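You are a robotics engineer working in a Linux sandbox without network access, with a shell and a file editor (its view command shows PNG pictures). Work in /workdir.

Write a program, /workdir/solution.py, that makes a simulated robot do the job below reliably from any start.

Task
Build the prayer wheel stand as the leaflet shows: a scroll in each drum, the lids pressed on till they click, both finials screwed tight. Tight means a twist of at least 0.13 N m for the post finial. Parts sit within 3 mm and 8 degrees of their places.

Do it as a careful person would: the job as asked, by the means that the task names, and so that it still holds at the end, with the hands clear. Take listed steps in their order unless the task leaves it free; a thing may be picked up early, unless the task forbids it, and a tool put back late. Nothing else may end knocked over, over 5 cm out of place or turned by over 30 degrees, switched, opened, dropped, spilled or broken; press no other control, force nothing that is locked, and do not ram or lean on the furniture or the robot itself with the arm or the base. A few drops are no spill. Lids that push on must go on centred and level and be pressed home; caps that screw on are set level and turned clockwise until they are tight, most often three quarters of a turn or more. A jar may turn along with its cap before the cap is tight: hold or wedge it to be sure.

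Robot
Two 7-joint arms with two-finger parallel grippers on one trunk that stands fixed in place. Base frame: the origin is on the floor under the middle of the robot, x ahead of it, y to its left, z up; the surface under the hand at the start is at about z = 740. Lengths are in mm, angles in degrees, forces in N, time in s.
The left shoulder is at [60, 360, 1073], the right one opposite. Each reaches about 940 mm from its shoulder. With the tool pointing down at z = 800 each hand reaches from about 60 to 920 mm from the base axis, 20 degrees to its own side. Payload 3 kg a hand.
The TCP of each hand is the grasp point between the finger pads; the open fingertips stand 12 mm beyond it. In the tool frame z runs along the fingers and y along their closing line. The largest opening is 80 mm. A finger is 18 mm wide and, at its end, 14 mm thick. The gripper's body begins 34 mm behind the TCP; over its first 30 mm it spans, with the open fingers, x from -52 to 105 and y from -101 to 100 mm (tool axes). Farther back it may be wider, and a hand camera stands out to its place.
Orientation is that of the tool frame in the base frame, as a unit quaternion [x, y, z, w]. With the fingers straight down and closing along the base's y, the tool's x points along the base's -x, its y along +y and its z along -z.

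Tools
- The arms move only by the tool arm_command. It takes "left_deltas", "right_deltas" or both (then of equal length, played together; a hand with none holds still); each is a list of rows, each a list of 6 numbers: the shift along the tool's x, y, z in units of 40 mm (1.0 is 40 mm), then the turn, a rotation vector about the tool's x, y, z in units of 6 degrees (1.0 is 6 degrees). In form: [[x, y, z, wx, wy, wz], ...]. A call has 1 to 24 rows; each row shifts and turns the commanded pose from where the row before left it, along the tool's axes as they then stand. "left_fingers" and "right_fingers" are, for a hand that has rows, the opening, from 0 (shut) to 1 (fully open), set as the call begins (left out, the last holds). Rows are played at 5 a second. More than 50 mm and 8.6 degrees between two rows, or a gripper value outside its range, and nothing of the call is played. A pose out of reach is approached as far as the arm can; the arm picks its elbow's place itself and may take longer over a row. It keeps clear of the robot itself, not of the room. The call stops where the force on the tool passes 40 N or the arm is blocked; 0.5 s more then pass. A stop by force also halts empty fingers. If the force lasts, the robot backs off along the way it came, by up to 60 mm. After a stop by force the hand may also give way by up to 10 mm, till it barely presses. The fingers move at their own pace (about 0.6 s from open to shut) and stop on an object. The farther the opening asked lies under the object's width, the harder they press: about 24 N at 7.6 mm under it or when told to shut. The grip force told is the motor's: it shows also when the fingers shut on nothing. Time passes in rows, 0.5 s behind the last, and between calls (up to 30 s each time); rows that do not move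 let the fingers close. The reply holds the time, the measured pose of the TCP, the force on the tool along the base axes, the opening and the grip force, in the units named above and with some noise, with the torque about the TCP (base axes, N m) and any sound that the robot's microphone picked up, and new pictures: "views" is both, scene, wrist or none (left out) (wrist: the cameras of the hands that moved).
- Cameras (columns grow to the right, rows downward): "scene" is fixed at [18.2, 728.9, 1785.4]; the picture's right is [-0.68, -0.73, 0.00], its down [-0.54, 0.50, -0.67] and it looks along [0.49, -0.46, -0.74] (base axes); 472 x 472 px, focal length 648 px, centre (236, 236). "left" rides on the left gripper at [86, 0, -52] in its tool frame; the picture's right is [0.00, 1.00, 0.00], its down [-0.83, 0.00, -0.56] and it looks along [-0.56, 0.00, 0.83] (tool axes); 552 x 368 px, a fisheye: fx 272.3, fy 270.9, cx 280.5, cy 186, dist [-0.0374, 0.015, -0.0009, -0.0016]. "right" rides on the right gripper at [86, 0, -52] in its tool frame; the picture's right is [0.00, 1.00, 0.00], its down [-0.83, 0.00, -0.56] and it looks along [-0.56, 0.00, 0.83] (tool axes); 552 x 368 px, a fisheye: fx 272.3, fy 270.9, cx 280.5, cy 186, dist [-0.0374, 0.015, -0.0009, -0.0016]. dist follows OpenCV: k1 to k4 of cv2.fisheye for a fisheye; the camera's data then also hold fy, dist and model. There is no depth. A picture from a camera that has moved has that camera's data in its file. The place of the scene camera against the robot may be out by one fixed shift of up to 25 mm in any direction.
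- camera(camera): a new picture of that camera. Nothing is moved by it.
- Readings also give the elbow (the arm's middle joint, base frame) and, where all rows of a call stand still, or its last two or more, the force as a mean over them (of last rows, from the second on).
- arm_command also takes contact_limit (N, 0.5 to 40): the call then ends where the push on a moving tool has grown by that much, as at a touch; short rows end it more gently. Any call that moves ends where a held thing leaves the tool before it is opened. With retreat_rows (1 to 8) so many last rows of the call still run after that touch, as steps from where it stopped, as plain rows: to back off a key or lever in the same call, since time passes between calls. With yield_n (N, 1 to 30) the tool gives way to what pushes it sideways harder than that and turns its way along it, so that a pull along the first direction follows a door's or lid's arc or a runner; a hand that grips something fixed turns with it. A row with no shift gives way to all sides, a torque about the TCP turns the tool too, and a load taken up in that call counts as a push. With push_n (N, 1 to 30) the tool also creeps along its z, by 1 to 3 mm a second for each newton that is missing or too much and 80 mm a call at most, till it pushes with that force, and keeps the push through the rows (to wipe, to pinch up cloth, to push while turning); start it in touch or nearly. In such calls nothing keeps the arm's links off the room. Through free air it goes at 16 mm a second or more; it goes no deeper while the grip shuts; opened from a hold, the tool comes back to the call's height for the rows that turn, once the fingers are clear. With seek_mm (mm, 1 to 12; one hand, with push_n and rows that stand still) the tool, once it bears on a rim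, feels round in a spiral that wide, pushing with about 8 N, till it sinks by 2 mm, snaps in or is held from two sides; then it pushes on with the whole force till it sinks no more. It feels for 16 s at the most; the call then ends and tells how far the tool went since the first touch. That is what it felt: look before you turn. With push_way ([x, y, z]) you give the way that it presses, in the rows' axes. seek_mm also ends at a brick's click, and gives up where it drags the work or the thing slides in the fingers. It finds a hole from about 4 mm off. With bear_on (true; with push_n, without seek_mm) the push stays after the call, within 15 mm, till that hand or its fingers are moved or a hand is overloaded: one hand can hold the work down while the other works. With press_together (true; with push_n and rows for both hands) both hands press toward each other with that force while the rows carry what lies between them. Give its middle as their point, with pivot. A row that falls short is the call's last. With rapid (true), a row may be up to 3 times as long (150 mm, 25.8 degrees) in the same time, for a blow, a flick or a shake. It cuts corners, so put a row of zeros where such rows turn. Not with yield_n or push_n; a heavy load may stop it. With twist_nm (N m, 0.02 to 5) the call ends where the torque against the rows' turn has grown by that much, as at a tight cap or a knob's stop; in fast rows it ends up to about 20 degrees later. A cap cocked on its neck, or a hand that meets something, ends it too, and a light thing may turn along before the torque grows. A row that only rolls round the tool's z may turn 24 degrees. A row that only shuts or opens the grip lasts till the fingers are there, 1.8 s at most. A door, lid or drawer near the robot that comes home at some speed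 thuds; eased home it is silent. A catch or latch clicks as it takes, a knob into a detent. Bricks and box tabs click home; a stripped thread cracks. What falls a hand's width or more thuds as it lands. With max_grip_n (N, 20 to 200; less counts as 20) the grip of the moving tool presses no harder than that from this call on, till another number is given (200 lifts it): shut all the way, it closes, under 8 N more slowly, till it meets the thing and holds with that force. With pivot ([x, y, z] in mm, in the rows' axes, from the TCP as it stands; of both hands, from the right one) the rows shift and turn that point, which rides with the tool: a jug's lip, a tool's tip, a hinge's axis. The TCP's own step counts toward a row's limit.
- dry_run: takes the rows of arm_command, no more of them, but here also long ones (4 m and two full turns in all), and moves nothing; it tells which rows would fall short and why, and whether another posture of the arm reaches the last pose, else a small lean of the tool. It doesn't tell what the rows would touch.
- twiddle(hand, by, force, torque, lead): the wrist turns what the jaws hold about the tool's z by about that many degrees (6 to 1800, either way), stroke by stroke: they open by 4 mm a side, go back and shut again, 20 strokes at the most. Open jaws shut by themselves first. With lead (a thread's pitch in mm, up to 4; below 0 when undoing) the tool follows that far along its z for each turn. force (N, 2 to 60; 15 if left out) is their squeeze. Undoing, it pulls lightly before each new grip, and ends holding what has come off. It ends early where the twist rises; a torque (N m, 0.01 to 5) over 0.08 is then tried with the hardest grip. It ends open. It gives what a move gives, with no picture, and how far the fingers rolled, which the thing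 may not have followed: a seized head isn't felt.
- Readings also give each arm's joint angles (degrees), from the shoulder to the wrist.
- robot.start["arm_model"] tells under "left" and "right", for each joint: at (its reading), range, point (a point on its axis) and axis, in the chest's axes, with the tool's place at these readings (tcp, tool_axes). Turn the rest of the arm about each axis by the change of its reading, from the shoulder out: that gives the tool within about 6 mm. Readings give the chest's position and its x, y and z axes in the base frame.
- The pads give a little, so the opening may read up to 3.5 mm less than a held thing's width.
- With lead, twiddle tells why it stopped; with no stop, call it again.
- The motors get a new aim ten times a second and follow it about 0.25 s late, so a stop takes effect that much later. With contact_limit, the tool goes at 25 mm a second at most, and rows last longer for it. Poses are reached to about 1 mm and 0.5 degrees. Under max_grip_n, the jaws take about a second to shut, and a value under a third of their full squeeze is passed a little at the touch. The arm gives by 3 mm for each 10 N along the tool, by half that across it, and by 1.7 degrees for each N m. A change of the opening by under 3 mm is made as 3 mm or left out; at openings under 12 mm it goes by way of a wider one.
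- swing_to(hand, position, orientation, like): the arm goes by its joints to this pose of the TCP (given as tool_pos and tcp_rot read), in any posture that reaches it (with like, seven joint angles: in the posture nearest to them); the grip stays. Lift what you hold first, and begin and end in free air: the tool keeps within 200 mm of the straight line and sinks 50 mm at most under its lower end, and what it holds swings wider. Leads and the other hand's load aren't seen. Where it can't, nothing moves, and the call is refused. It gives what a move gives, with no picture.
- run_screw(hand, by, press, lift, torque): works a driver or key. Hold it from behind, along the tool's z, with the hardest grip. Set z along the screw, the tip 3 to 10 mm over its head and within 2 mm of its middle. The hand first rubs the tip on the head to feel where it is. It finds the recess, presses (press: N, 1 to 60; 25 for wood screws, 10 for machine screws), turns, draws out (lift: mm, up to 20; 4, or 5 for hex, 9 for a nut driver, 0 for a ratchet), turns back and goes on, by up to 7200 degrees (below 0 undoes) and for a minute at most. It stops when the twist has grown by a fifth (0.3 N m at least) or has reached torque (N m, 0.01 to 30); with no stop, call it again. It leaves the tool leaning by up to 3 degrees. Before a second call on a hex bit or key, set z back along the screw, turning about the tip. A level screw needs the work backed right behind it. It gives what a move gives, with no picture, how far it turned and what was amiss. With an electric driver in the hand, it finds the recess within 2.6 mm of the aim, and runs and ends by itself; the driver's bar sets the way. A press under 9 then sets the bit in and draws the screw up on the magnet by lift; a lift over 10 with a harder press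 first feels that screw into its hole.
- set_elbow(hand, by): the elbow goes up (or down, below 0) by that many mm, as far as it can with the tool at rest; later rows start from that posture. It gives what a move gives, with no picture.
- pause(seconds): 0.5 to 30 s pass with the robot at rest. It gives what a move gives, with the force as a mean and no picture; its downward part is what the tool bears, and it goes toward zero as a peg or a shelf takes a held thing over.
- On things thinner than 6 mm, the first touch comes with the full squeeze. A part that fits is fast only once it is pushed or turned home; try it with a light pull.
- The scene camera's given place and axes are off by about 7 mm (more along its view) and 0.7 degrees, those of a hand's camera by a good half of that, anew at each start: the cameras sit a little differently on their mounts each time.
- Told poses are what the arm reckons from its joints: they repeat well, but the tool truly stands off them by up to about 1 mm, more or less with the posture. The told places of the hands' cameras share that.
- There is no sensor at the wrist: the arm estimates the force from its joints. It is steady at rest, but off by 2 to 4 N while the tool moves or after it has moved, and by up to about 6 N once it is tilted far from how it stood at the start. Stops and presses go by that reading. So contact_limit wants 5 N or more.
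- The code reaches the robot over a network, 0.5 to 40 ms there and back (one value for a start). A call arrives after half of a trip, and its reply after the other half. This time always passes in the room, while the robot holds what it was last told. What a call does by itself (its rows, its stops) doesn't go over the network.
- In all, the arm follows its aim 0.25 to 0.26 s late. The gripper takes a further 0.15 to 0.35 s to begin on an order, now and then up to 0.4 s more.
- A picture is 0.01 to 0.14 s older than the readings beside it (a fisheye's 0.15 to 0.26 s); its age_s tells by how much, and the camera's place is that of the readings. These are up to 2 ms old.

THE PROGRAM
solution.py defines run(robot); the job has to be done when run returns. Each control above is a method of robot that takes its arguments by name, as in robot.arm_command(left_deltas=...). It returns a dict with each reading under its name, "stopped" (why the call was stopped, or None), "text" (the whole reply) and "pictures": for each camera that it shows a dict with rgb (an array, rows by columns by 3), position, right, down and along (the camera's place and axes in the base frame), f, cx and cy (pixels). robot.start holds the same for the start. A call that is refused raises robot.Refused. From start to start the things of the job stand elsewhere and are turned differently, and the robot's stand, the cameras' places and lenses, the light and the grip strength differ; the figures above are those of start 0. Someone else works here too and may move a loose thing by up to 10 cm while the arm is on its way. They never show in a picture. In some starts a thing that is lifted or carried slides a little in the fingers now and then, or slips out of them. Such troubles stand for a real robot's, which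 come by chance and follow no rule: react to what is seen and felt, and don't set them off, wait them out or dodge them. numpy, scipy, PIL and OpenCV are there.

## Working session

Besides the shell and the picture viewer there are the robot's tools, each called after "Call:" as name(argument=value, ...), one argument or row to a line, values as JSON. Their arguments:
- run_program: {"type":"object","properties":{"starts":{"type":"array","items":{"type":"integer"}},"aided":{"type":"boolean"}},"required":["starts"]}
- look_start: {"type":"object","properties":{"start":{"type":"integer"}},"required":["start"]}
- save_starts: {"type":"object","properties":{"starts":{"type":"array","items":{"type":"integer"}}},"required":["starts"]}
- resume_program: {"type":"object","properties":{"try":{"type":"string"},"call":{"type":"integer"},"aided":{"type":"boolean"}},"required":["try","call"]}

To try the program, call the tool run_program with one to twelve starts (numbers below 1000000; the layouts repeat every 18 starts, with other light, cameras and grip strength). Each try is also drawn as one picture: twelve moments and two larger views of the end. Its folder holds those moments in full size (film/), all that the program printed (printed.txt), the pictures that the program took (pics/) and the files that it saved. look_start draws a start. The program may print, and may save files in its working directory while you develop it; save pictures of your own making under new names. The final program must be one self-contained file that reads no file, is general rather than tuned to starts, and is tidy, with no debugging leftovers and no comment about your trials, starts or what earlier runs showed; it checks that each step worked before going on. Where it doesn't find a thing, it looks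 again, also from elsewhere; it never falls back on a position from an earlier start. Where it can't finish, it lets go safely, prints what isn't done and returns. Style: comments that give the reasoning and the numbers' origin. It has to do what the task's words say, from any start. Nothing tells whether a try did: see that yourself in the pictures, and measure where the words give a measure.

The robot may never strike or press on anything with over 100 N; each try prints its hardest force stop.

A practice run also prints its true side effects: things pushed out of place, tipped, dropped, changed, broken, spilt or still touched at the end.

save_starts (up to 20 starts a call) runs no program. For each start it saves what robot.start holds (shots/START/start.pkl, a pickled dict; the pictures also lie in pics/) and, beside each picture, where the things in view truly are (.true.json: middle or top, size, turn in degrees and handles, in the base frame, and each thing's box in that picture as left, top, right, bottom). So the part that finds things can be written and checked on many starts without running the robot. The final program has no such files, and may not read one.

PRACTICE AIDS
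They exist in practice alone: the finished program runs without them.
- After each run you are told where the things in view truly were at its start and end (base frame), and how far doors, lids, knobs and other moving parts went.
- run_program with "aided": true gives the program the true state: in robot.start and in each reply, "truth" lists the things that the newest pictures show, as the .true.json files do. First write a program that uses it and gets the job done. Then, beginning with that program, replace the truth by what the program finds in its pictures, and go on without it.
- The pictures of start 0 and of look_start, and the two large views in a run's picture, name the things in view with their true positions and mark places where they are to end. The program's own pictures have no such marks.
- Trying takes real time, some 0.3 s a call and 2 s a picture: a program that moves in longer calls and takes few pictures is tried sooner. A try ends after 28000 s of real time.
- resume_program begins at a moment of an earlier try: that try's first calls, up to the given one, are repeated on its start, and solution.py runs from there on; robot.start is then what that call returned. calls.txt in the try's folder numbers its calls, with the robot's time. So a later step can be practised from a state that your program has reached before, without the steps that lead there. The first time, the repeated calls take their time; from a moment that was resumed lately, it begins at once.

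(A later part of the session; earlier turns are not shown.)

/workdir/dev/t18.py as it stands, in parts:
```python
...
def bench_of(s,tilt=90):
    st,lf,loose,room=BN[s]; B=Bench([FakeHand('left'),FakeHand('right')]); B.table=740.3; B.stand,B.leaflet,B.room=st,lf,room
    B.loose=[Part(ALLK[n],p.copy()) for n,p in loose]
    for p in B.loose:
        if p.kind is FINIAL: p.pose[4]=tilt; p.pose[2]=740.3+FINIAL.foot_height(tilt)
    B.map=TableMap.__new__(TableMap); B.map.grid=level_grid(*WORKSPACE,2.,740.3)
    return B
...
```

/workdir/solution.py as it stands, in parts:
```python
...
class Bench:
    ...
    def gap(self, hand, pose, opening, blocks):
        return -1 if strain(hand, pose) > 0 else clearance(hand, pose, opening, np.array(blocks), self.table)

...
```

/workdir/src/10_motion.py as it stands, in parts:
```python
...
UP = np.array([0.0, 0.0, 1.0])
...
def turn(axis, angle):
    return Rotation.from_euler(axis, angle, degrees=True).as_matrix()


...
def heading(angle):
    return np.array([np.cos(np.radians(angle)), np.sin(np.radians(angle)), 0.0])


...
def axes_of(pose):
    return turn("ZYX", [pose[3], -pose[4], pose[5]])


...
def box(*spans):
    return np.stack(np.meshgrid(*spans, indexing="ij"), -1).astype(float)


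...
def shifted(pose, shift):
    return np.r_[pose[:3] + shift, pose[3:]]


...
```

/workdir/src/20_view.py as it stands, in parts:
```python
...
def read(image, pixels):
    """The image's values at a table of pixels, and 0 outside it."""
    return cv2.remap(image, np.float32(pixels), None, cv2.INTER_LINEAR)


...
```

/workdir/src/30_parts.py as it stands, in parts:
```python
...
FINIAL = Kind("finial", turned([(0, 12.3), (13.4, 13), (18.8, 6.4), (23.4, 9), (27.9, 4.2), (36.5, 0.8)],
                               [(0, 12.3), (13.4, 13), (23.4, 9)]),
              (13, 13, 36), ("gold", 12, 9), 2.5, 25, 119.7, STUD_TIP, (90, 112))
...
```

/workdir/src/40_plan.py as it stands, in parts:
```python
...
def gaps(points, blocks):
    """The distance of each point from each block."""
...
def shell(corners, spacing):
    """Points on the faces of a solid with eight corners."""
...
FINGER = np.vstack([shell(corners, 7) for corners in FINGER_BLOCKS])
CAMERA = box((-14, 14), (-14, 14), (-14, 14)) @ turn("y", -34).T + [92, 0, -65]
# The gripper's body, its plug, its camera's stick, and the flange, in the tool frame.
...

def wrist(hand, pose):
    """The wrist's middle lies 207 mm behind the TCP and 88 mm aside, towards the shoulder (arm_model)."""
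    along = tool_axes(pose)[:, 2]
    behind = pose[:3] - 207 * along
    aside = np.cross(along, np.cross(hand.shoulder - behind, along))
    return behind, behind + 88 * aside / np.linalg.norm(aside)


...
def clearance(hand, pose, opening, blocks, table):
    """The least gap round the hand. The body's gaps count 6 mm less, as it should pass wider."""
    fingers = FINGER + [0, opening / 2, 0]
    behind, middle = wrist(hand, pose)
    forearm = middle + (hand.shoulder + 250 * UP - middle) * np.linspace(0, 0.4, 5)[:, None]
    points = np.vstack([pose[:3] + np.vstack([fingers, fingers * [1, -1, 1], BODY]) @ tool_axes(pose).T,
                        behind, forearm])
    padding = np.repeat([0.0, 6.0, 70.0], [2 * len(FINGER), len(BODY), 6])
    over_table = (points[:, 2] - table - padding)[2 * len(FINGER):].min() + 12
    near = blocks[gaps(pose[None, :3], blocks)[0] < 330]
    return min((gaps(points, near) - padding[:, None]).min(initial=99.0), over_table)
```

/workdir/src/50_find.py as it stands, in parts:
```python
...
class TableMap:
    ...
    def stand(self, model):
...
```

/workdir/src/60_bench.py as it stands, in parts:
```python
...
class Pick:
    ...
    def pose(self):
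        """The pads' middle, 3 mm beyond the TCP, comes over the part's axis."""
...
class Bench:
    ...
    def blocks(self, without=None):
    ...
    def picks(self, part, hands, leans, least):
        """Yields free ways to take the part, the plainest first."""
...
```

View /workdir/dev/m.png

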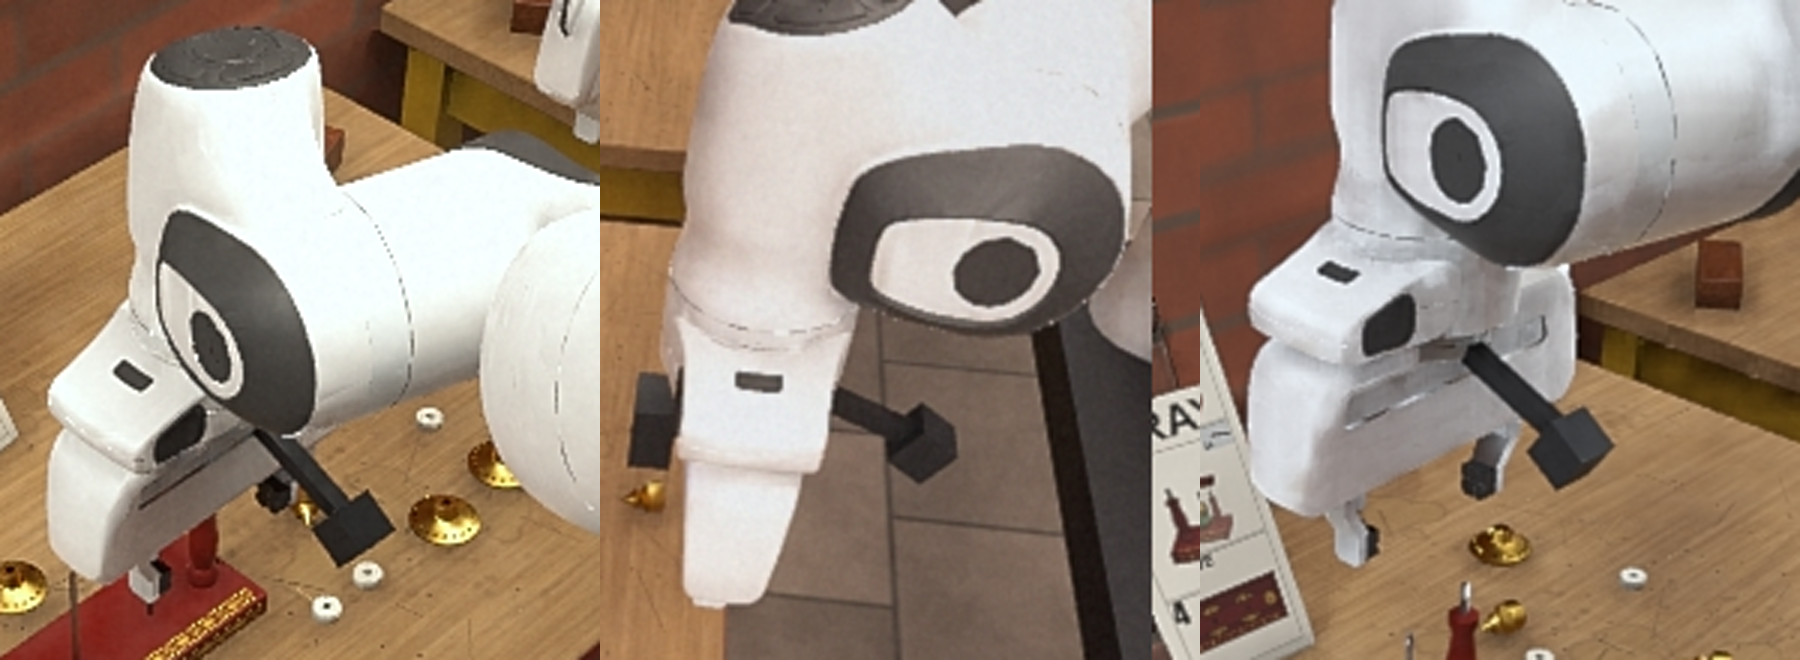

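```bash
cd /workdir; python3 - <<'E'
s=open('/workdir/src/40_plan.py').read()
old=s[s.index("CAMERA = "):s.index("def wrist(")]
new='''CAMERA = shell(box((-14, 14), (-14, 14), (-14, 14)) @ turn("y", -34).T + [92, 0, -65], 12)
FLANGE = [44 * heading(angle) - depth * UP for angle in range(0, 360, 15) for depth in range(106, 160, 10)]
# With the gripper's body, its plug, its camera's stick and the flange's lobe, all in the tool frame.
BODY = np.vstack([CAMERA, FLANGE] + [shell(box(*spans), 12) for spans in (
    ((-24, 24), (-102, 102), (-100, -34)), ((-52, -24), (-17, 17), (-80, -42)), ((24, 80), (-10, 10), (-100, -66)),
    ((-28, 28), (30, 90), (-150, -110)))])


'''
s=s.replace(old,new)
s=s.replace("padding = np.repeat([0.0, 6.0, 70.0], [2 * len(FINGER), len(BODY), 6])","padding = np.repeat([0.0, 6.0, 55.0, 62.0], [2 * len(FINGER), len(BODY), 2, 5])").replace("behind, forearm])","behind, (behind + middle) / 2, forearm])")
open('/workdir/src/40_plan.py','w').write(s)
E
cat > dev/t21.py <<'E'
import sys; __name__='m'
exec(open('/workdir/dev/t18.py').read())
B=bench_of(7); p=min((q for q in B.loose if q.kind is FINIAL),key=lambda q:np.linalg.norm(q.pose[:2]-(850,21)))
hull=shell(box((-150,150),(-45,45),(0,1)),12)
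_s=strain
for extra in (0,6):
 strain=lambda h,q:_s(h,q)-extra
 for r in (25,35,45):
  out=[]
  for a in range(120,271,30):
    C=copy(B); C.stand=shifted(B.stand,r*heading(a)); bl=C.blocks(p)
    fit_=gaps(C.stand[:3]+hull@axes_of(C.stand).T,np.array([q.block for q in B.loose])).min()
    best=max(((C.gap(k.hand,k.pose,k.opening,bl),k.lean) for k in C.picks(p,C.hands,range(-50,-19,5),0)),default=(-9,0))
    out.append(f'{a}: fit {fit_:.0f} gap {best[0]:.0f}/{best[1]}')
  print(extra,r,' | '.join(out))
E
python3 dev/t21.py
```

```text
0 25 120: fit 12 gap -9/0 | 150: fit 8 gap -9/0 | 180: fit 5 gap -9/0 | 210: fit 8 gap -9/0 | 240: fit 16 gap -9/0 | 270: fit 29 gap -9/0
0 35 120: fit 3 gap -9/0 | 150: fit 0 gap -9/0 | 180: fit 0 gap -9/0 | 210: fit 0 gap -9/0 | 240: fit 11 gap -9/0 | 270: fit 29 gap -9/0
0 45 120: fit 0 gap -9/0 | 150: fit 0 gap 6/-40 | 180: fit 0 gap 1/-45 | 210: fit 0 gap -9/0 | 240: fit 6 gap -9/0 | 270: fit 29 gap -9/0
6 25 120: fit 12 gap -9/0 | 150: fit 8 gap 1/-35 | 180: fit 5 gap 2/-35 | 210: fit 8 gap -9/0 | 240: fit 16 gap -9/0 | 270: fit 29 gap -9/0
6 35 120: fit 3 gap 1/-35 | 150: fit 0 gap 5/-35 | 180: fit 0 gap 3/-35 | 210: fit 0 gap -9/0 | 240: fit 11 gap -9/0 | 270: fit 29 gap -9/0
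6 45 120: fit 0 gap 3/-35 | 150: fit 0 gap 9/-35 | 180: fit 0 gap 2/-35 | 210: fit 0 gap -9/0 | 240: fit 6 gap -9/0 | 270: fit 29 gap -9/0
```

```bash
cd /workdir && cat build.sh && wc -l src/*.py dev/wrap.py && cat src/00*.py src/10_motion.py src/20_view.py
```

```text
#!/bin/bash
# ./build.sh            final program;  ./build.sh full|survey   with the dev wrapper
cd /workdir; cat src/*.py > solution.py
if [ -n "$1" ]; then cat dev/wrap.py >> solution.py; echo "MODE='$1'" >> solution.py; fi
python3 -c "exec(open('solution.py').read())" && wc -l solution.py
  151 src/10_motion.py
  168 src/20_view.py
  119 src/25_shapes.py
   97 src/30_parts.py
   64 src/40_plan.py
  163 src/50_find.py
  234 src/60_bench.py
  295 src/70_job.py
    8 src/90_main.py
   69 dev/wrap.py
 1368 total
"""Builds the prayer wheel stand of the leaflet with two arms and their hand cameras.

Lengths are in mm, angles in degrees, forces in N. A pose is [x, y, z, yaw, lean, roll].
"""
from copy import copy
from dataclasses import dataclass
from functools import cached_property, partial, reduce
from itertools import combinations, islice, product

import cv2
import numpy as np
from scipy.optimize import least_squares
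from scipy.spatial.transform import Rotation

UP = np.array([0.0, 0.0, 1.0])
FINGERS_DOWN = np.diag([-1.0, 1.0, -1.0])
# Corners of a finger's tip and shank, y counted from the pad's face, as one hand sees the other.
FINGER_BLOCKS = [np.array([[x, y, z] for z, half, *faces in levels for x in (-half, half) for y in faces], float)
                 for levels in (((12, 9.5, -0.5, 14), (-7, 10, -0.5, 14)), ((-7, 10, 6, 14), (-22, 11, 13, 25)),
                                ((-22, 11, 13, 25), (-36, 11, 12, 27)))]


class Trouble(Exception):
    """A step did not work; the caller may look again and repeat it."""


def turn(axis, angle):
    return Rotation.from_euler(axis, angle, degrees=True).as_matrix()


def wrap(angle, period=360.0):
    return (angle + period / 2) % period - period / 2


def heading(angle):
    return np.array([np.cos(np.radians(angle)), np.sin(np.radians(angle)), 0.0])


def bearing(vector):
    return np.degrees(np.arctan2(vector[1], vector[0]))


def axes_of(pose):
    return turn("ZYX", [pose[3], -pose[4], pose[5]])


def tool_axes(pose):
    """Yaw 0 has the camera on the robot's side; a lean over 0 lowers the camera."""
    return axes_of(pose) @ FINGERS_DOWN


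def make_pose(point, yaw, lean=0.0, roll=0.0):
    return np.array([*point, yaw, lean, roll], float)


def box(*spans):
    return np.stack(np.meshgrid(*spans, indexing="ij"), -1).astype(float)


def at_height(pose, z):
    return np.r_[pose[:2], z, pose[3:]]


def shifted(pose, shift):
    return np.r_[pose[:3] + shift, pose[3:]]


class Hand:
    """One arm. It keeps the commanded pose, because rows count from that, not from the reading."""

    def __init__(self, robot, name):
        self.robot, self.name = robot, name
        self.side = 1 if name == "left" else -1
        self.shoulder = np.array([60.0, 360.0 * self.side, 1073.0])
        self.mount = np.zeros(6)  # how the camera truly sits against its told place
        self.follow(robot.start)

    def note(self, reply):
        self.reply = reply
        point, self.joints = np.array(reply[self.name + "_tool_pos"]), np.array(reply[self.name + "_joint angles"])
        axes = Rotation.from_quat(reply[self.name + "_tcp_rot"]).as_matrix()
        yaw, pitch, roll = Rotation.from_matrix(axes @ FINGERS_DOWN).as_euler("ZYX", degrees=True)
        wound = bearing(point - self.shoulder) + self.side * self.joints[6]  # tells whole turns apart
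        self.pose = make_pose(point, wound + wrap(yaw - wound), -pitch, roll)
        self.opening = reply[self.name + "_opening"]

    def follow(self, reply):
        """For calls in which the robot finds its own way: the next rows count from where it ended."""
        self.note(reply)
        self.aim = self.pose.copy()

    def rows(self, path, step, swing):
        """Rows along straight legs through the poses of the path, and the pose after each row."""
        rows, poses, last = [], [], self.aim
        for goal in path:
            leg, start = goal - last, last
            count = int(np.ceil(max(np.linalg.norm(leg[:3]) / step, np.abs(leg[3:]).sum() / swing, 1)))
            for i in range(1, count + 1):
                pose, axes = start + leg * i / count, tool_axes(last)
                spin = Rotation.from_matrix(axes.T @ tool_axes(pose)).as_rotvec(degrees=True)
                rows.append(np.r_[axes.T @ (pose - last)[:3] / 40, spin / 6].tolist())
                poses.append(pose)
                last = pose
        return rows, poses

    def play(self, path, step=40.0, opening=None, rest=0, **options):
        """Plays the path; tells whether it ran to its end without a stop."""
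        rows, poses = self.rows(list(path) + [path[-1]] * rest, step, 8.0)
        if opening is not None:
            options[self.name + "_fingers"] = opening / 80
        for i in range(0, len(rows), 24):
            reply = self.robot.arm_command(**{self.name + "_deltas": rows[i:i + 24]}, **options)
            self.aim = poses[:i + 24][-1].copy()
            self.note(reply)
            if reply["stopped"]:
                self.follow(reply)
                return False
        return True

    def move(self, *path, **options):
        """A move through free air that has to arrive."""
        for _ in range(3):
            if not self.play(path, **options):
                raise Trouble(f"the {self.name} hand was stopped: {self.reply['stopped']}")
            miss = self.pose - self.aim
            if np.linalg.norm(miss[:3]) < 1.6 and np.abs(miss[3:]).max() < 0.7:
                # The arm lands round its aim at random, so a share of each miss cures any drift.
                self.aim += 0.2 * miss
                return
            self.aim, path = self.pose.copy(), path[-1:]
        if np.linalg.norm(miss[:3]) > 3 or np.abs(miss[3:]).max() > 1.5:
            raise Trouble(f"the {self.name} hand does not get there")

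    def lower(self, goal):
        """A slow move that ends at a touch; 7 N is just over the error of the force reading."""
        return self.play([goal], step=5, contact_limit=7)

    def push(self, force, **options):
        """Pushes along the fingers; tells what was heard."""
        self.play([self.aim], rest=5, push_n=force, **options)
        self.follow(self.reply)
        return self.reply.get("heard")

    def fingers(self, opening):
        """Sets the opening; the order takes up to 0.75 s to begin and 0.6 s to run."""
        self.play([self.aim], opening=opening, rest=6)

    def look(self):
        """A picture at rest: the fisheye's pictures are up to 0.26 s older than the readings."""
        self.play([self.aim], rest=1, views="wrist")
        return View(self.reply["pictures"][self.name], self.mount, self.pose, self.opening)


# ---------------------------------------------------------------- pictures

class View:
    """A hand camera's picture, with the pose and the opening of the hand that took it."""

    def __init__(self, picture, mount, pose, opening):
        self.picture, self.pose, self.opening = picture, pose, opening
        self.rgb = np.asarray(picture["rgb"], np.float32)
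        self.focal = np.array([picture["f"], picture["fy"]])
        self.centre = np.array([picture["cx"], picture["cy"]])
        self.lens = np.r_[np.array(picture["dist"])[::-1], 1.0]
        self.remount(mount)

    def remount(self, mount):
        """Corrects the told camera by a shift and a turn, both in its own axes."""
        told = np.array([self.picture[key] for key in ("right", "down", "along")], float)
        self.origin = np.array(self.picture["position"], float) + mount[:3] @ told
        self.axes = Rotation.from_rotvec(mount[3:6], degrees=True).as_matrix().T @ told

    def project(self, points):
        local = (points - self.origin) @ self.axes.T
        radius = np.hypot(local[..., 0], local[..., 1])
        angle = np.minimum(np.arctan2(radius, local[..., 2]), 1.5)
        scale = angle * np.polyval(self.lens, angle ** 2) / np.maximum(radius, 1e-9)
        return self.centre + self.focal * local[..., :2] * scale[..., None]

    def cast(self, pixels, z):
        """Where the rays of these pixels meet the level z."""
        flat = (pixels - self.centre) / self.focal
        bent = np.maximum(np.linalg.norm(flat, axis=-1), 1e-9)
        angle = bent
        for _ in range(6):
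            angle = bent / np.polyval(self.lens, angle ** 2)
        rays = np.concatenate([flat * (np.sin(angle) / bent)[..., None], np.cos(angle)[..., None]], -1) @ self.axes
        return self.origin + rays * ((z - self.origin[2]) / np.minimum(rays[..., 2], -1e-3))[..., None]

    def coarseness(self, points):
        """The length that a pixel covers on a level surface at these points."""
        rays = self.origin - points
        return (rays ** 2).sum(-1) / np.maximum(rays[..., 2], 1) / self.focal[0]

    @cached_property
    def clear(self):
        """The pixels that show the room: inside the lens's circle, off the frame and the gripper."""
        v, u = np.indices(self.rgb.shape[:2])
        du, dv = u - self.centre[0], v - self.centre[1]
        hidden = np.uint8((np.hypot(du, dv) > 274) | (dv > 180 - (du / 42) ** 2) | (u * v == 0) | (u == u.max()))
        for side in (1, -1):
            for corners in FINGER_BLOCKS:
                corners = (corners + [0, self.opening / 2, 0]) * [1, side, 1]
                outline = cv2.convexHull(np.float32(self.project(self.pose[:3] + corners @ tool_axes(self.pose).T)))
                cv2.fillConvexPoly(hidden, np.int32(np.round(outline)), 1)
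        return np.float32(cv2.dilate(hidden, np.ones((5, 5))) == 0)

    @cached_property
    def smooth(self):
        return blur(self.rgb, 0.7)

    @cached_property
    def contrast(self):
        """Products of the colour slopes (xx, xy, yy), levelled so that all clear edges count alike; in three blurs."""
        dv, du = np.gradient(self.smooth, axis=(0, 1))
        products = np.dstack([(du * du).sum(2), (du * dv).sum(2), (dv * dv).sum(2)])
        power = products[..., 0] + products[..., 2]
        products *= (self.clear / (0.5 * power + 0.5 * blur(power, 1.5) + 40))[..., None]
        return [products, blur(products, 1.2), blur(products, 2.5)]

    @cached_property
    def tone(self):
        """Logs of red/green, green/blue and brightness, each counted from the table's wood.

        The wood is the commonest colour near (0.25, 0.42), so it takes out cast and exposure."""
        logs = np.log(self.smooth + 6)
        tone = logs @ np.float32([[1, 0, 0.3], [-1, 1, 0.5], [0, -1, 0.2]])
        shown = tone[::3, ::3][self.clear[::3, ::3] > 0]
        wood = np.array([0.25, 0.42, 5.0])
        for window in (0.25, 0.15, 0.08, 0.08):
            near = shown[np.abs(shown - wood)[:, :2].max(1) < window]
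            wood = np.median(near, axis=0) if len(near) else wood
        return tone - np.float32(wood)

    @cached_property
    def colours(self):
        """Masks of the kit's colours; the bounds lie midway between their measured tones."""
        red, yellow, light = self.tone.transpose(2, 0, 1)
        masks = {"wood": (np.abs(red) < 0.08) & (np.abs(yellow) < 0.12),
                 "white": (red < -0.11) & (yellow < -0.12) & (light > -0.6),
                 "lacquer": (red > -0.06) & (yellow < -0.1),
                 "gold": (red > -0.35) & (red < 0.42) & (yellow > 0.15),
                 "copper": (red > 0.3) & (yellow > -0.08)}
        return {name: np.float32(mask) for name, mask in masks.items()}


def read(image, pixels):
    """The image's values at a table of pixels, and 0 outside it."""
    return cv2.remap(image, np.float32(pixels), None, cv2.INTER_LINEAR)


def blur(image, sigma):
    return cv2.GaussianBlur(image, (0, 0), sigma)


def level_grid(low, high, step, z):
    x, y = np.meshgrid(np.arange(low[0], high[0], step), np.arange(low[1], high[1], step), indexing="ij")
    return np.dstack([x, y, np.full(x.shape, z)])


def wood_grain(view, grid):
    """The grain of the bare table on a level grid, and where the view shows it sharply."""
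    bare = np.uint8((np.abs(view.tone[..., :2]) < [0.09, 0.13]).all(2))
    bare = cv2.erode(cv2.morphologyEx(bare, cv2.MORPH_CLOSE, np.ones((3, 3))), np.ones((5, 5))) * view.clear
    pixels = view.project(grid)
    known = np.float32((read(bare, pixels) > 0.99) & (view.coarseness(grid) < 1.9))
    shade = read(np.log(view.rgb.mean(2) + 4), pixels) * known
    fine, broad = (blur(shade, sigma) / (blur(known, sigma) + 1e-3) for sigma in (1, 4))
    return (fine - broad) * known, known


def match_patch(first, second, cell, half, span):
    """The shift of a patch from one image to the other, and a weight that knows along which way it is sure."""
    def cut(image, size):
        return image[cell[0] - size:cell[0] + size, cell[1] - size:cell[1] + size]

    if min(cut(first[1], half).mean(), cut(second[1], half).mean()) < 0.97:
        return None
    score = cv2.matchTemplate(cut(second[0], half + span), cut(first[0], half), cv2.TM_CCOEFF_NORMED)
    u, v = np.unravel_index(score.argmax(), score.shape)
    if score[u, v] < 0.6 or min(u, v) == 0 or max(u, v) == 2 * span:
        return None
    peak = score[u - 1:u + 2, v - 1:v + 2]
    mixed = (peak[2, 2] + peak[0, 0] - peak[0, 2] - peak[2, 0]) / 4
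    bend = -np.array([[peak[:, 1] @ [1, -2, 1], mixed], [mixed, peak[1] @ [1, -2, 1]]])
    if np.linalg.eigvalsh(bend)[0] < 0.02:
        return None
    slope = np.array([peak[2, 1] - peak[0, 1], peak[1, 2] - peak[1, 0]]) / 2
    return np.linalg.solve(bend, slope) + [u - span, v - span], np.linalg.cholesky(bend / 0.1)


def calibrate(views):
    """The camera's true mount and the table's height: with them the grain agrees in all views."""
    values = np.r_[np.zeros(6), 740.0]
    middle = np.mean([view.cast(view.centre, 740.0) for view in views], axis=0)
    for half, span, slack in ((24, 14, 1.5), (16, 4, 0.4), (16, 3, 0.4)):
        grid = level_grid(middle - 240, middle + 240, 1.0, values[6])
        grains = [wood_grain(view, grid) for view in views]
        owners, pixels, weights = [], [], []
        for i, j in combinations(range(len(views)), 2):
            for cell in product(range(40, 440, 32), repeat=2):
                if found := match_patch(grains[i], grains[j], cell, half, span):
                    owners.append((i, j))
                    pixels.append((views[i].project(grid[cell]), views[j].project(grid[cell] + [*found[0], 0])))
                    weights.append(found[1])
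        if len(owners) < 40:
            raise Trouble("too little of the table's grain is seen")
        owners, pixels = np.array(owners), np.array(pixels)

        def misses(values):
            spots = np.zeros(pixels.shape)
            for i, view in enumerate(views):
                view.remount(values)
                spots[owners == i] = view.cast(pixels[owners == i], values[6])[:, :2]
            return np.einsum("nij,ni->nj", weights, spots[:, 0] - spots[:, 1]).ravel()

        values = least_squares(misses, values, loss="cauchy", f_scale=slack).x
        misses(values)
    return values[:6], values[6]cat: 'src/00*.py': No such file or directory
```

```bash
cd /workdir && cat src/70_job.py src/90_main.py
```

```text
# ---------------------------------------------------------------- the job

# Where the hands look from, as (x, y, z, yaw, lean). These views cover what the arms can reach, differ
# in height and slant as the calibration needs, and keep over the posts and before the leaflet.
SURVEY = {"right": [(590, -130, 990, 0, 0), (700, -100, 960, 90, 0), (700, -330, 930, 90, 0), (620, -330, 900, 45, -30),
                    (600, -200, 970, 0, 0), (600, -380, 950, 0, 0), (600, -280, 890, 0, 25), (620, -200, 930, -75, 0),
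                    (600, -280, 890, 0, -30)],
          "left": [(590, 130, 990, 0, 0), (700, 300, 960, -90, 0), (720, 540, 930, -90, 0), (640, 560, 900, -45, -30),
                   (600, 400, 970, 0, 0), (600, 600, 950, 0, 0), (600, 480, 890, 0, 25), (620, 420, 930, 75, 0),
                   (600, 480, 890, 0, -30)]}
WORKSPACE = (340, -560), (1060, 840)


class Job:
    def __init__(self, robot):
        self.robot = robot
        self.hands = [Hand(robot, name) for name in ("left", "right")]
        self.bench = Bench(self.hands)
        self.grip, self.surveys = None, 0

    # Moving

    def go(self, hand, goal, opening=None):
        """Each leg is a call of its own, so that no corner is cut."""
        route = self.bench.route(hand, goal, max(hand.opening, opening or 0), self.grip)
        for pose, step, fingers in zip(route, (25, 40, 20), (None, opening, None)):
            if np.abs(pose - hand.aim).max() > 1 or fingers:
                hand.move(pose, step=step, opening=fingers)
            if self.grip and self.grip.hand is hand and not self.grip.firm:
                raise Trouble(f"the {self.grip.kind.name} has slipped out")

    def park(self, hand):
        goal = make_pose((420, 620 * hand.side, 1020), 0)
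        if np.abs(hand.aim - goal).max() > 10:
            self.go(hand, goal)

    def travel(self, hand, goal, opening=None):
        """The arms work one at a time; the other waits at its side."""
        self.park(self.hands[hand is self.hands[0]])
        self.go(hand, goal, opening)

    # Looking

    def view_from(self, hand, pose):
        """A picture from this pose, or from as much nearer to the shoulder as reach and clearance ask."""
        poses = (shifted(pose, share * (hand.shoulder - pose[:3])) for share in np.arange(0, 0.6, 0.02))
        blocks = self.bench.blocks()
        self.travel(hand, next((pose for pose in poses if self.bench.gap(hand, pose, 80, blocks) > 12), hand.aim), 80)
        return hand.look()

    def survey(self):
        """Finds everything anew. Each survey looks from other places than the one before."""
        bench, views, tables = self.bench, [], []
        shift = min(self.surveys, 1) * 45 * heading(137.5 * self.surveys)
        self.surveys += 1
        for hand in reversed(self.hands):
            own = [self.view_from(hand, shifted(make_pose(spot[:3], *spot[3:]), shift)) for spot in SURVEY[hand.name]]
            if bench.stand is None:
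                hand.mount, table = calibrate(own)
                tables.append(table)
            views += own
        bench.table = np.mean(tables or bench.table)
        bench.map = TableMap(views, bench.table, *WORKSPACE)
        stand = bench.map.stand(bench.model)
        if stand is None:
            raise Trouble("the base is not seen")
        bench.stand, bench.leaflet, bench.loose = stand, bench.map.leaflet() or bench.leaflet, []
        bench.loose = bench.map.parts(bench.missing, bench.blocks())
        bench.room = bench.map.room([one for one in bench.blocks() if one[5] < 200])

    def search(self, hand, point):
        """Looks round a place for parts that are not where they were, and all over the table if need be."""
        bench, easy = self.bench, yaws_for(hand, point, 0, 1)[0]
        yaws = sorted(easy + np.array([-110, 0, 110]), reverse=hand.aim[3] > easy)
        views = [self.view_from(hand, make_pose(at_height(point, bench.table + 140), yaw)) for yaw in yaws]
        bench.loose += TableMap(views, bench.table, point - 180, point + 180).parts(bench.missing, bench.blocks())
        if bench.missing:
            self.survey()

    def locate_stand(self, views):
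        """The base is loose and slides at 3 N, so it is measured anew whenever it matters."""
        bench = self.bench
        held = [self.grip.part_at(view.pose) for view in views if self.grip]
        for span in (4, 20):
            pose, share = fit(views, STAND, bench.stand, ways(bench.stand, span, span, 1, span / 3),
                              solids(bench.mounted + bench.loose + held))
            if share > 0.5:
                bench.stand = pose
                return
        raise Trouble("the base is not where it was")

    def watch_grip(self, view):
        """A part may slide down or swing between the pads; one picture tells that, but not much finer."""
        grip = self.grip
        part = grip.part_at(view.pose)
        swing = grip.part_at(view.pose + [0, 0, 0, 0, 3, 0]).pose - part.pose
        pose, share = fit([view], grip.kind.model, part.pose, np.vstack([ways(part.pose, 0, 0.5, 12), swing]))
        change = pose - part.pose
        if share > 0.45 and (abs(change[2]) > 1.5 or abs(change[4]) > (0.5 if grip.kind.long else 3)):
            grip.hold += np.r_[change[:3] @ axes_of(view.pose), change[3:]]

    def seated(self, hand, kind, at):
        """Whether the part is seen in its place, from above or from a second side."""
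        bench = self.bench
        for aside in (0, -60):
            seat = bench.seat(kind, at)
            yaw = bench.mounting_yaw(hand, seat)
            point = at_height(seat.pose[:3], bench.table + max(STUD_TIP, kind.seat + kind.size[2]) + 30)
            view = self.view_from(hand, make_pose(point + aside * heading(bench.stand[3] + 90), yaw))
            self.locate_stand([view])
            seat = bench.seat(kind, at)
            part = measure([view], seat, 2, bench.screens())
            if part and np.linalg.norm((part.pose - seat.pose)[:3]) < 3:
                return True
        return False

    # Handling

    def take(self, pick):
        """Takes the part; False if it was not there, and the plan has to be made anew."""
        bench, hand, part = self.bench, pick.hand, pick.part
        self.travel(hand, shifted(pick.pose, 50 * UP), pick.opening)
        views = [hand.look()]
        if seen := measure(views, part, 8, bench.screens(part)):
            part.pose = seen.pose
            if bench.gap(hand, pick.pose, pick.opening, bench.blocks(part)) < 1.5:
                return False
            hand.move(shifted(pick.pose, 45 * UP))
            hand.lower(pick.pose)
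            if hand.pose[2] < pick.pose[2] + 3:
                hand.fingers(0)
        bench.loose.remove(part)
        grip = pick.grip(hand.pose)
        if not (seen and grip.firm and hand.opening < pick.opening - 2):
            hand.fingers(pick.opening)
            self.search(hand, part.middle)
            return False
        self.grip, self.first_view = grip, views[0]
        return True

    def gauge_grip(self):
        """How the part sits in the hand, while the table still gives its height."""
        grip = self.grip
        view, pose = grip.hand.look(), grip.part_at(grip.hand.pose).pose
        pose = refine([self.first_view, view], grip.kind.model, pose, ways(pose, 2, 1, 0.7, grip.kind.long))[0]
        pose = refine([view], grip.kind.model, pose, ways(pose, 1, 1, 0, grip.kind.long))[0]
        grip.hold = np.r_[(pose - view.pose)[:3] @ axes_of(view.pose), (pose - view.pose)[3:]]

    def let_go(self):
        grip, self.grip = self.grip, None
        grip.hand.fingers(grip.opening - 4)

    def set_down(self, pose):
        grip, table = self.grip, self.bench.table
        self.travel(grip.hand, shifted(pose, 25 * UP))
        grip.hand.lower(pose)
        part = grip.part_at(grip.hand.pose)
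        lean = part.pose[4] * part.lying
        self.let_go()
        self.bench.loose.append(Part(grip.kind, make_pose(at_height(part.pose[:3], table + grip.kind.foot_height(lean)),
                                                          part.pose[3], lean)))

    def fetch(self):
        """Ends with the next part held from straight above, by a hand that reaches its place."""
        for _ in range(16):
            pick, landing = self.bench.next_move()
            if self.take(pick):
                if landing is None:
                    return self.gauge_grip()
                self.set_down(landing)
        raise Trouble("it does not get into the hand")

    def thread(self, at):
        """Lowers the held part over its pin, as far as its seat or the gripper allows."""
        bench, grip = self.bench, self.grip
        hand, kind = grip.hand, grip.kind
        yaw = bench.mounting_yaw(hand, bench.seat(kind, at))

        def over(height):
            seat = bench.seat(kind, at).pose
            return grip.pose_for(make_pose(seat[:3] + (height - kind.seat) * UP, yaw + wrap(seat[3] - yaw, 180)))

        def level():
            return grip.part_at(hand.pose).pose[2] - bench.stand[2]

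        for _ in range(3):
            # From straight above the pins hide each other, and the beam hides the base.
            aside = -60 * heading(bench.stand[3] + 90) - 80 * kind.long * heading(yaw)
            self.travel(hand, shifted(over(kind.pin + 30), aside))
            views = [hand.look()]
            self.watch_grip(views[0])
            self.locate_stand(views)
            self.travel(hand, over(kind.pin + 26))
            hand.lower(over(kind.pin + 6))
            views.append(hand.look())
            self.watch_grip(views[1])
            self.locate_stand(views)
            hand.move(over(kind.pin + 4))
            blocks = bench.blocks()
            lowest = next(height for height in np.arange(kind.seat, kind.pin + 4)
                          if clearance(hand, over(height), grip.opening, np.array(blocks), bench.table) > 0.5)
            hand.lower(over(lowest - 1))
            home = lowest + (7.5 if kind is FINIAL else 3.5)  # a finial stays up on its thread, by 6 mm
            if level() > max(home, kind.pin - 4):
                hand.push(6, seek_mm=4)
                hand.lower(at_height(hand.aim, min(hand.aim[2], over(lowest - 1)[2])))
            if not grip.firm:
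                break
            if level() < home:
                return
        raise Trouble(f"the {kind.name} does not go over its pin")

    def press_lid(self, hand):
        """Lids take up to about 25 N. One that was home already bears the last push without a sound."""
        for force in (12, 18, 24, 30, 35):
            if hand.push(force):
                return

    def screw_finial(self, hand):
        """The thread has a pitch of 1 mm and takes six turns. The wrist's reading runs about 0.04 N m
        ahead of the twist that stays in the thread, so the last stroke asks for well over 0.13."""
        for torque, strokes in ((0.17, (1080,) * 4), (0.22, (40,))):
            for by in strokes:
                hand.follow(self.robot.twiddle(hand=hand.name, by=by, force=20, torque=torque, lead=1.0))
                if hand.reply["stopped"]:
                    break
            if torque < 0.2 and "twist" not in (hand.reply["stopped"] or ""):
                raise Trouble("the finial does not get tight")

    def grip_in_place(self, hand, kind, at):
        seat = self.bench.seat(kind, at)
        pick = Pick(seat, hand, self.bench.mounting_yaw(hand, seat))
        self.travel(hand, shifted(pick.pose, 50 * UP), pick.opening)
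        hand.lower(pick.pose)
        hand.fingers(0)
        self.grip = pick.grip(pick.pose)
        if not self.grip.firm:
            raise Trouble(f"the {kind.name} is not between the fingers")

    def put_away(self):
        """Sets down what is held, on a free spot of the table."""
        if grip := self.grip:
            if grip.firm:
                part = grip.part_at(grip.hand.pose)
                for pose, _ in self.bench.landings(grip, part, grip.hand.aim[4], self.bench.spots(part)):
                    return self.set_down(pose)
            self.let_go()

    def do_step(self, kind, at, again):
        bench = self.bench
        if again or bench.stand is None:
            self.put_away()
            self.survey()
        hand = next((hand for hand in self.hands if bench.mounting_yaw(hand, bench.seat(kind, at)) is not None), None)
        if hand is None:
            raise Trouble("the base is out of reach")
        if again and kind in bench.missing and self.seated(hand, kind, at):
            if kind not in (LID, FINIAL):
                return
            self.grip_in_place(hand, kind, at)
        else:
            self.fetch()
            self.thread(at)
        hand = self.grip.hand
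        if kind is LID:
            self.press_lid(hand)
        if kind is FINIAL:
            self.screw_finial(hand)
        self.let_go()
        if not self.seated(hand, kind, at):
            raise Trouble(f"the {kind.name} is not seen in its place")

    def build(self):
        bench, failures = self.bench, 0
        while bench.done < len(STEPS) and failures < 5:
            kind, at = STEPS[bench.done]
            try:
                self.do_step(kind, at, failures > 0)
            except (Trouble, self.robot.Refused) as trouble:
                failures += 1
                print(f"Trouble with the {kind.name}: {trouble}.")
            else:
                bench.done, failures = bench.done + 1, 0
                print(f"Mounted the {kind.name}.")

    def finish(self):
        for action in (self.put_away, *(partial(self.park, hand) for hand in self.hands)):
            try:
                action()
            except (Trouble, self.robot.Refused) as trouble:
                print(f"While clearing the hands: {trouble}.")
        rest = [kind.name for kind, _ in STEPS[self.bench.done:]]
        print("Not mounted: " + ", ".join(rest) + "." if rest else "The stand is built.")


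def run(robot):
    job = Job(robot)
    try:
        job.build()
    finally:
        job.finish()
```

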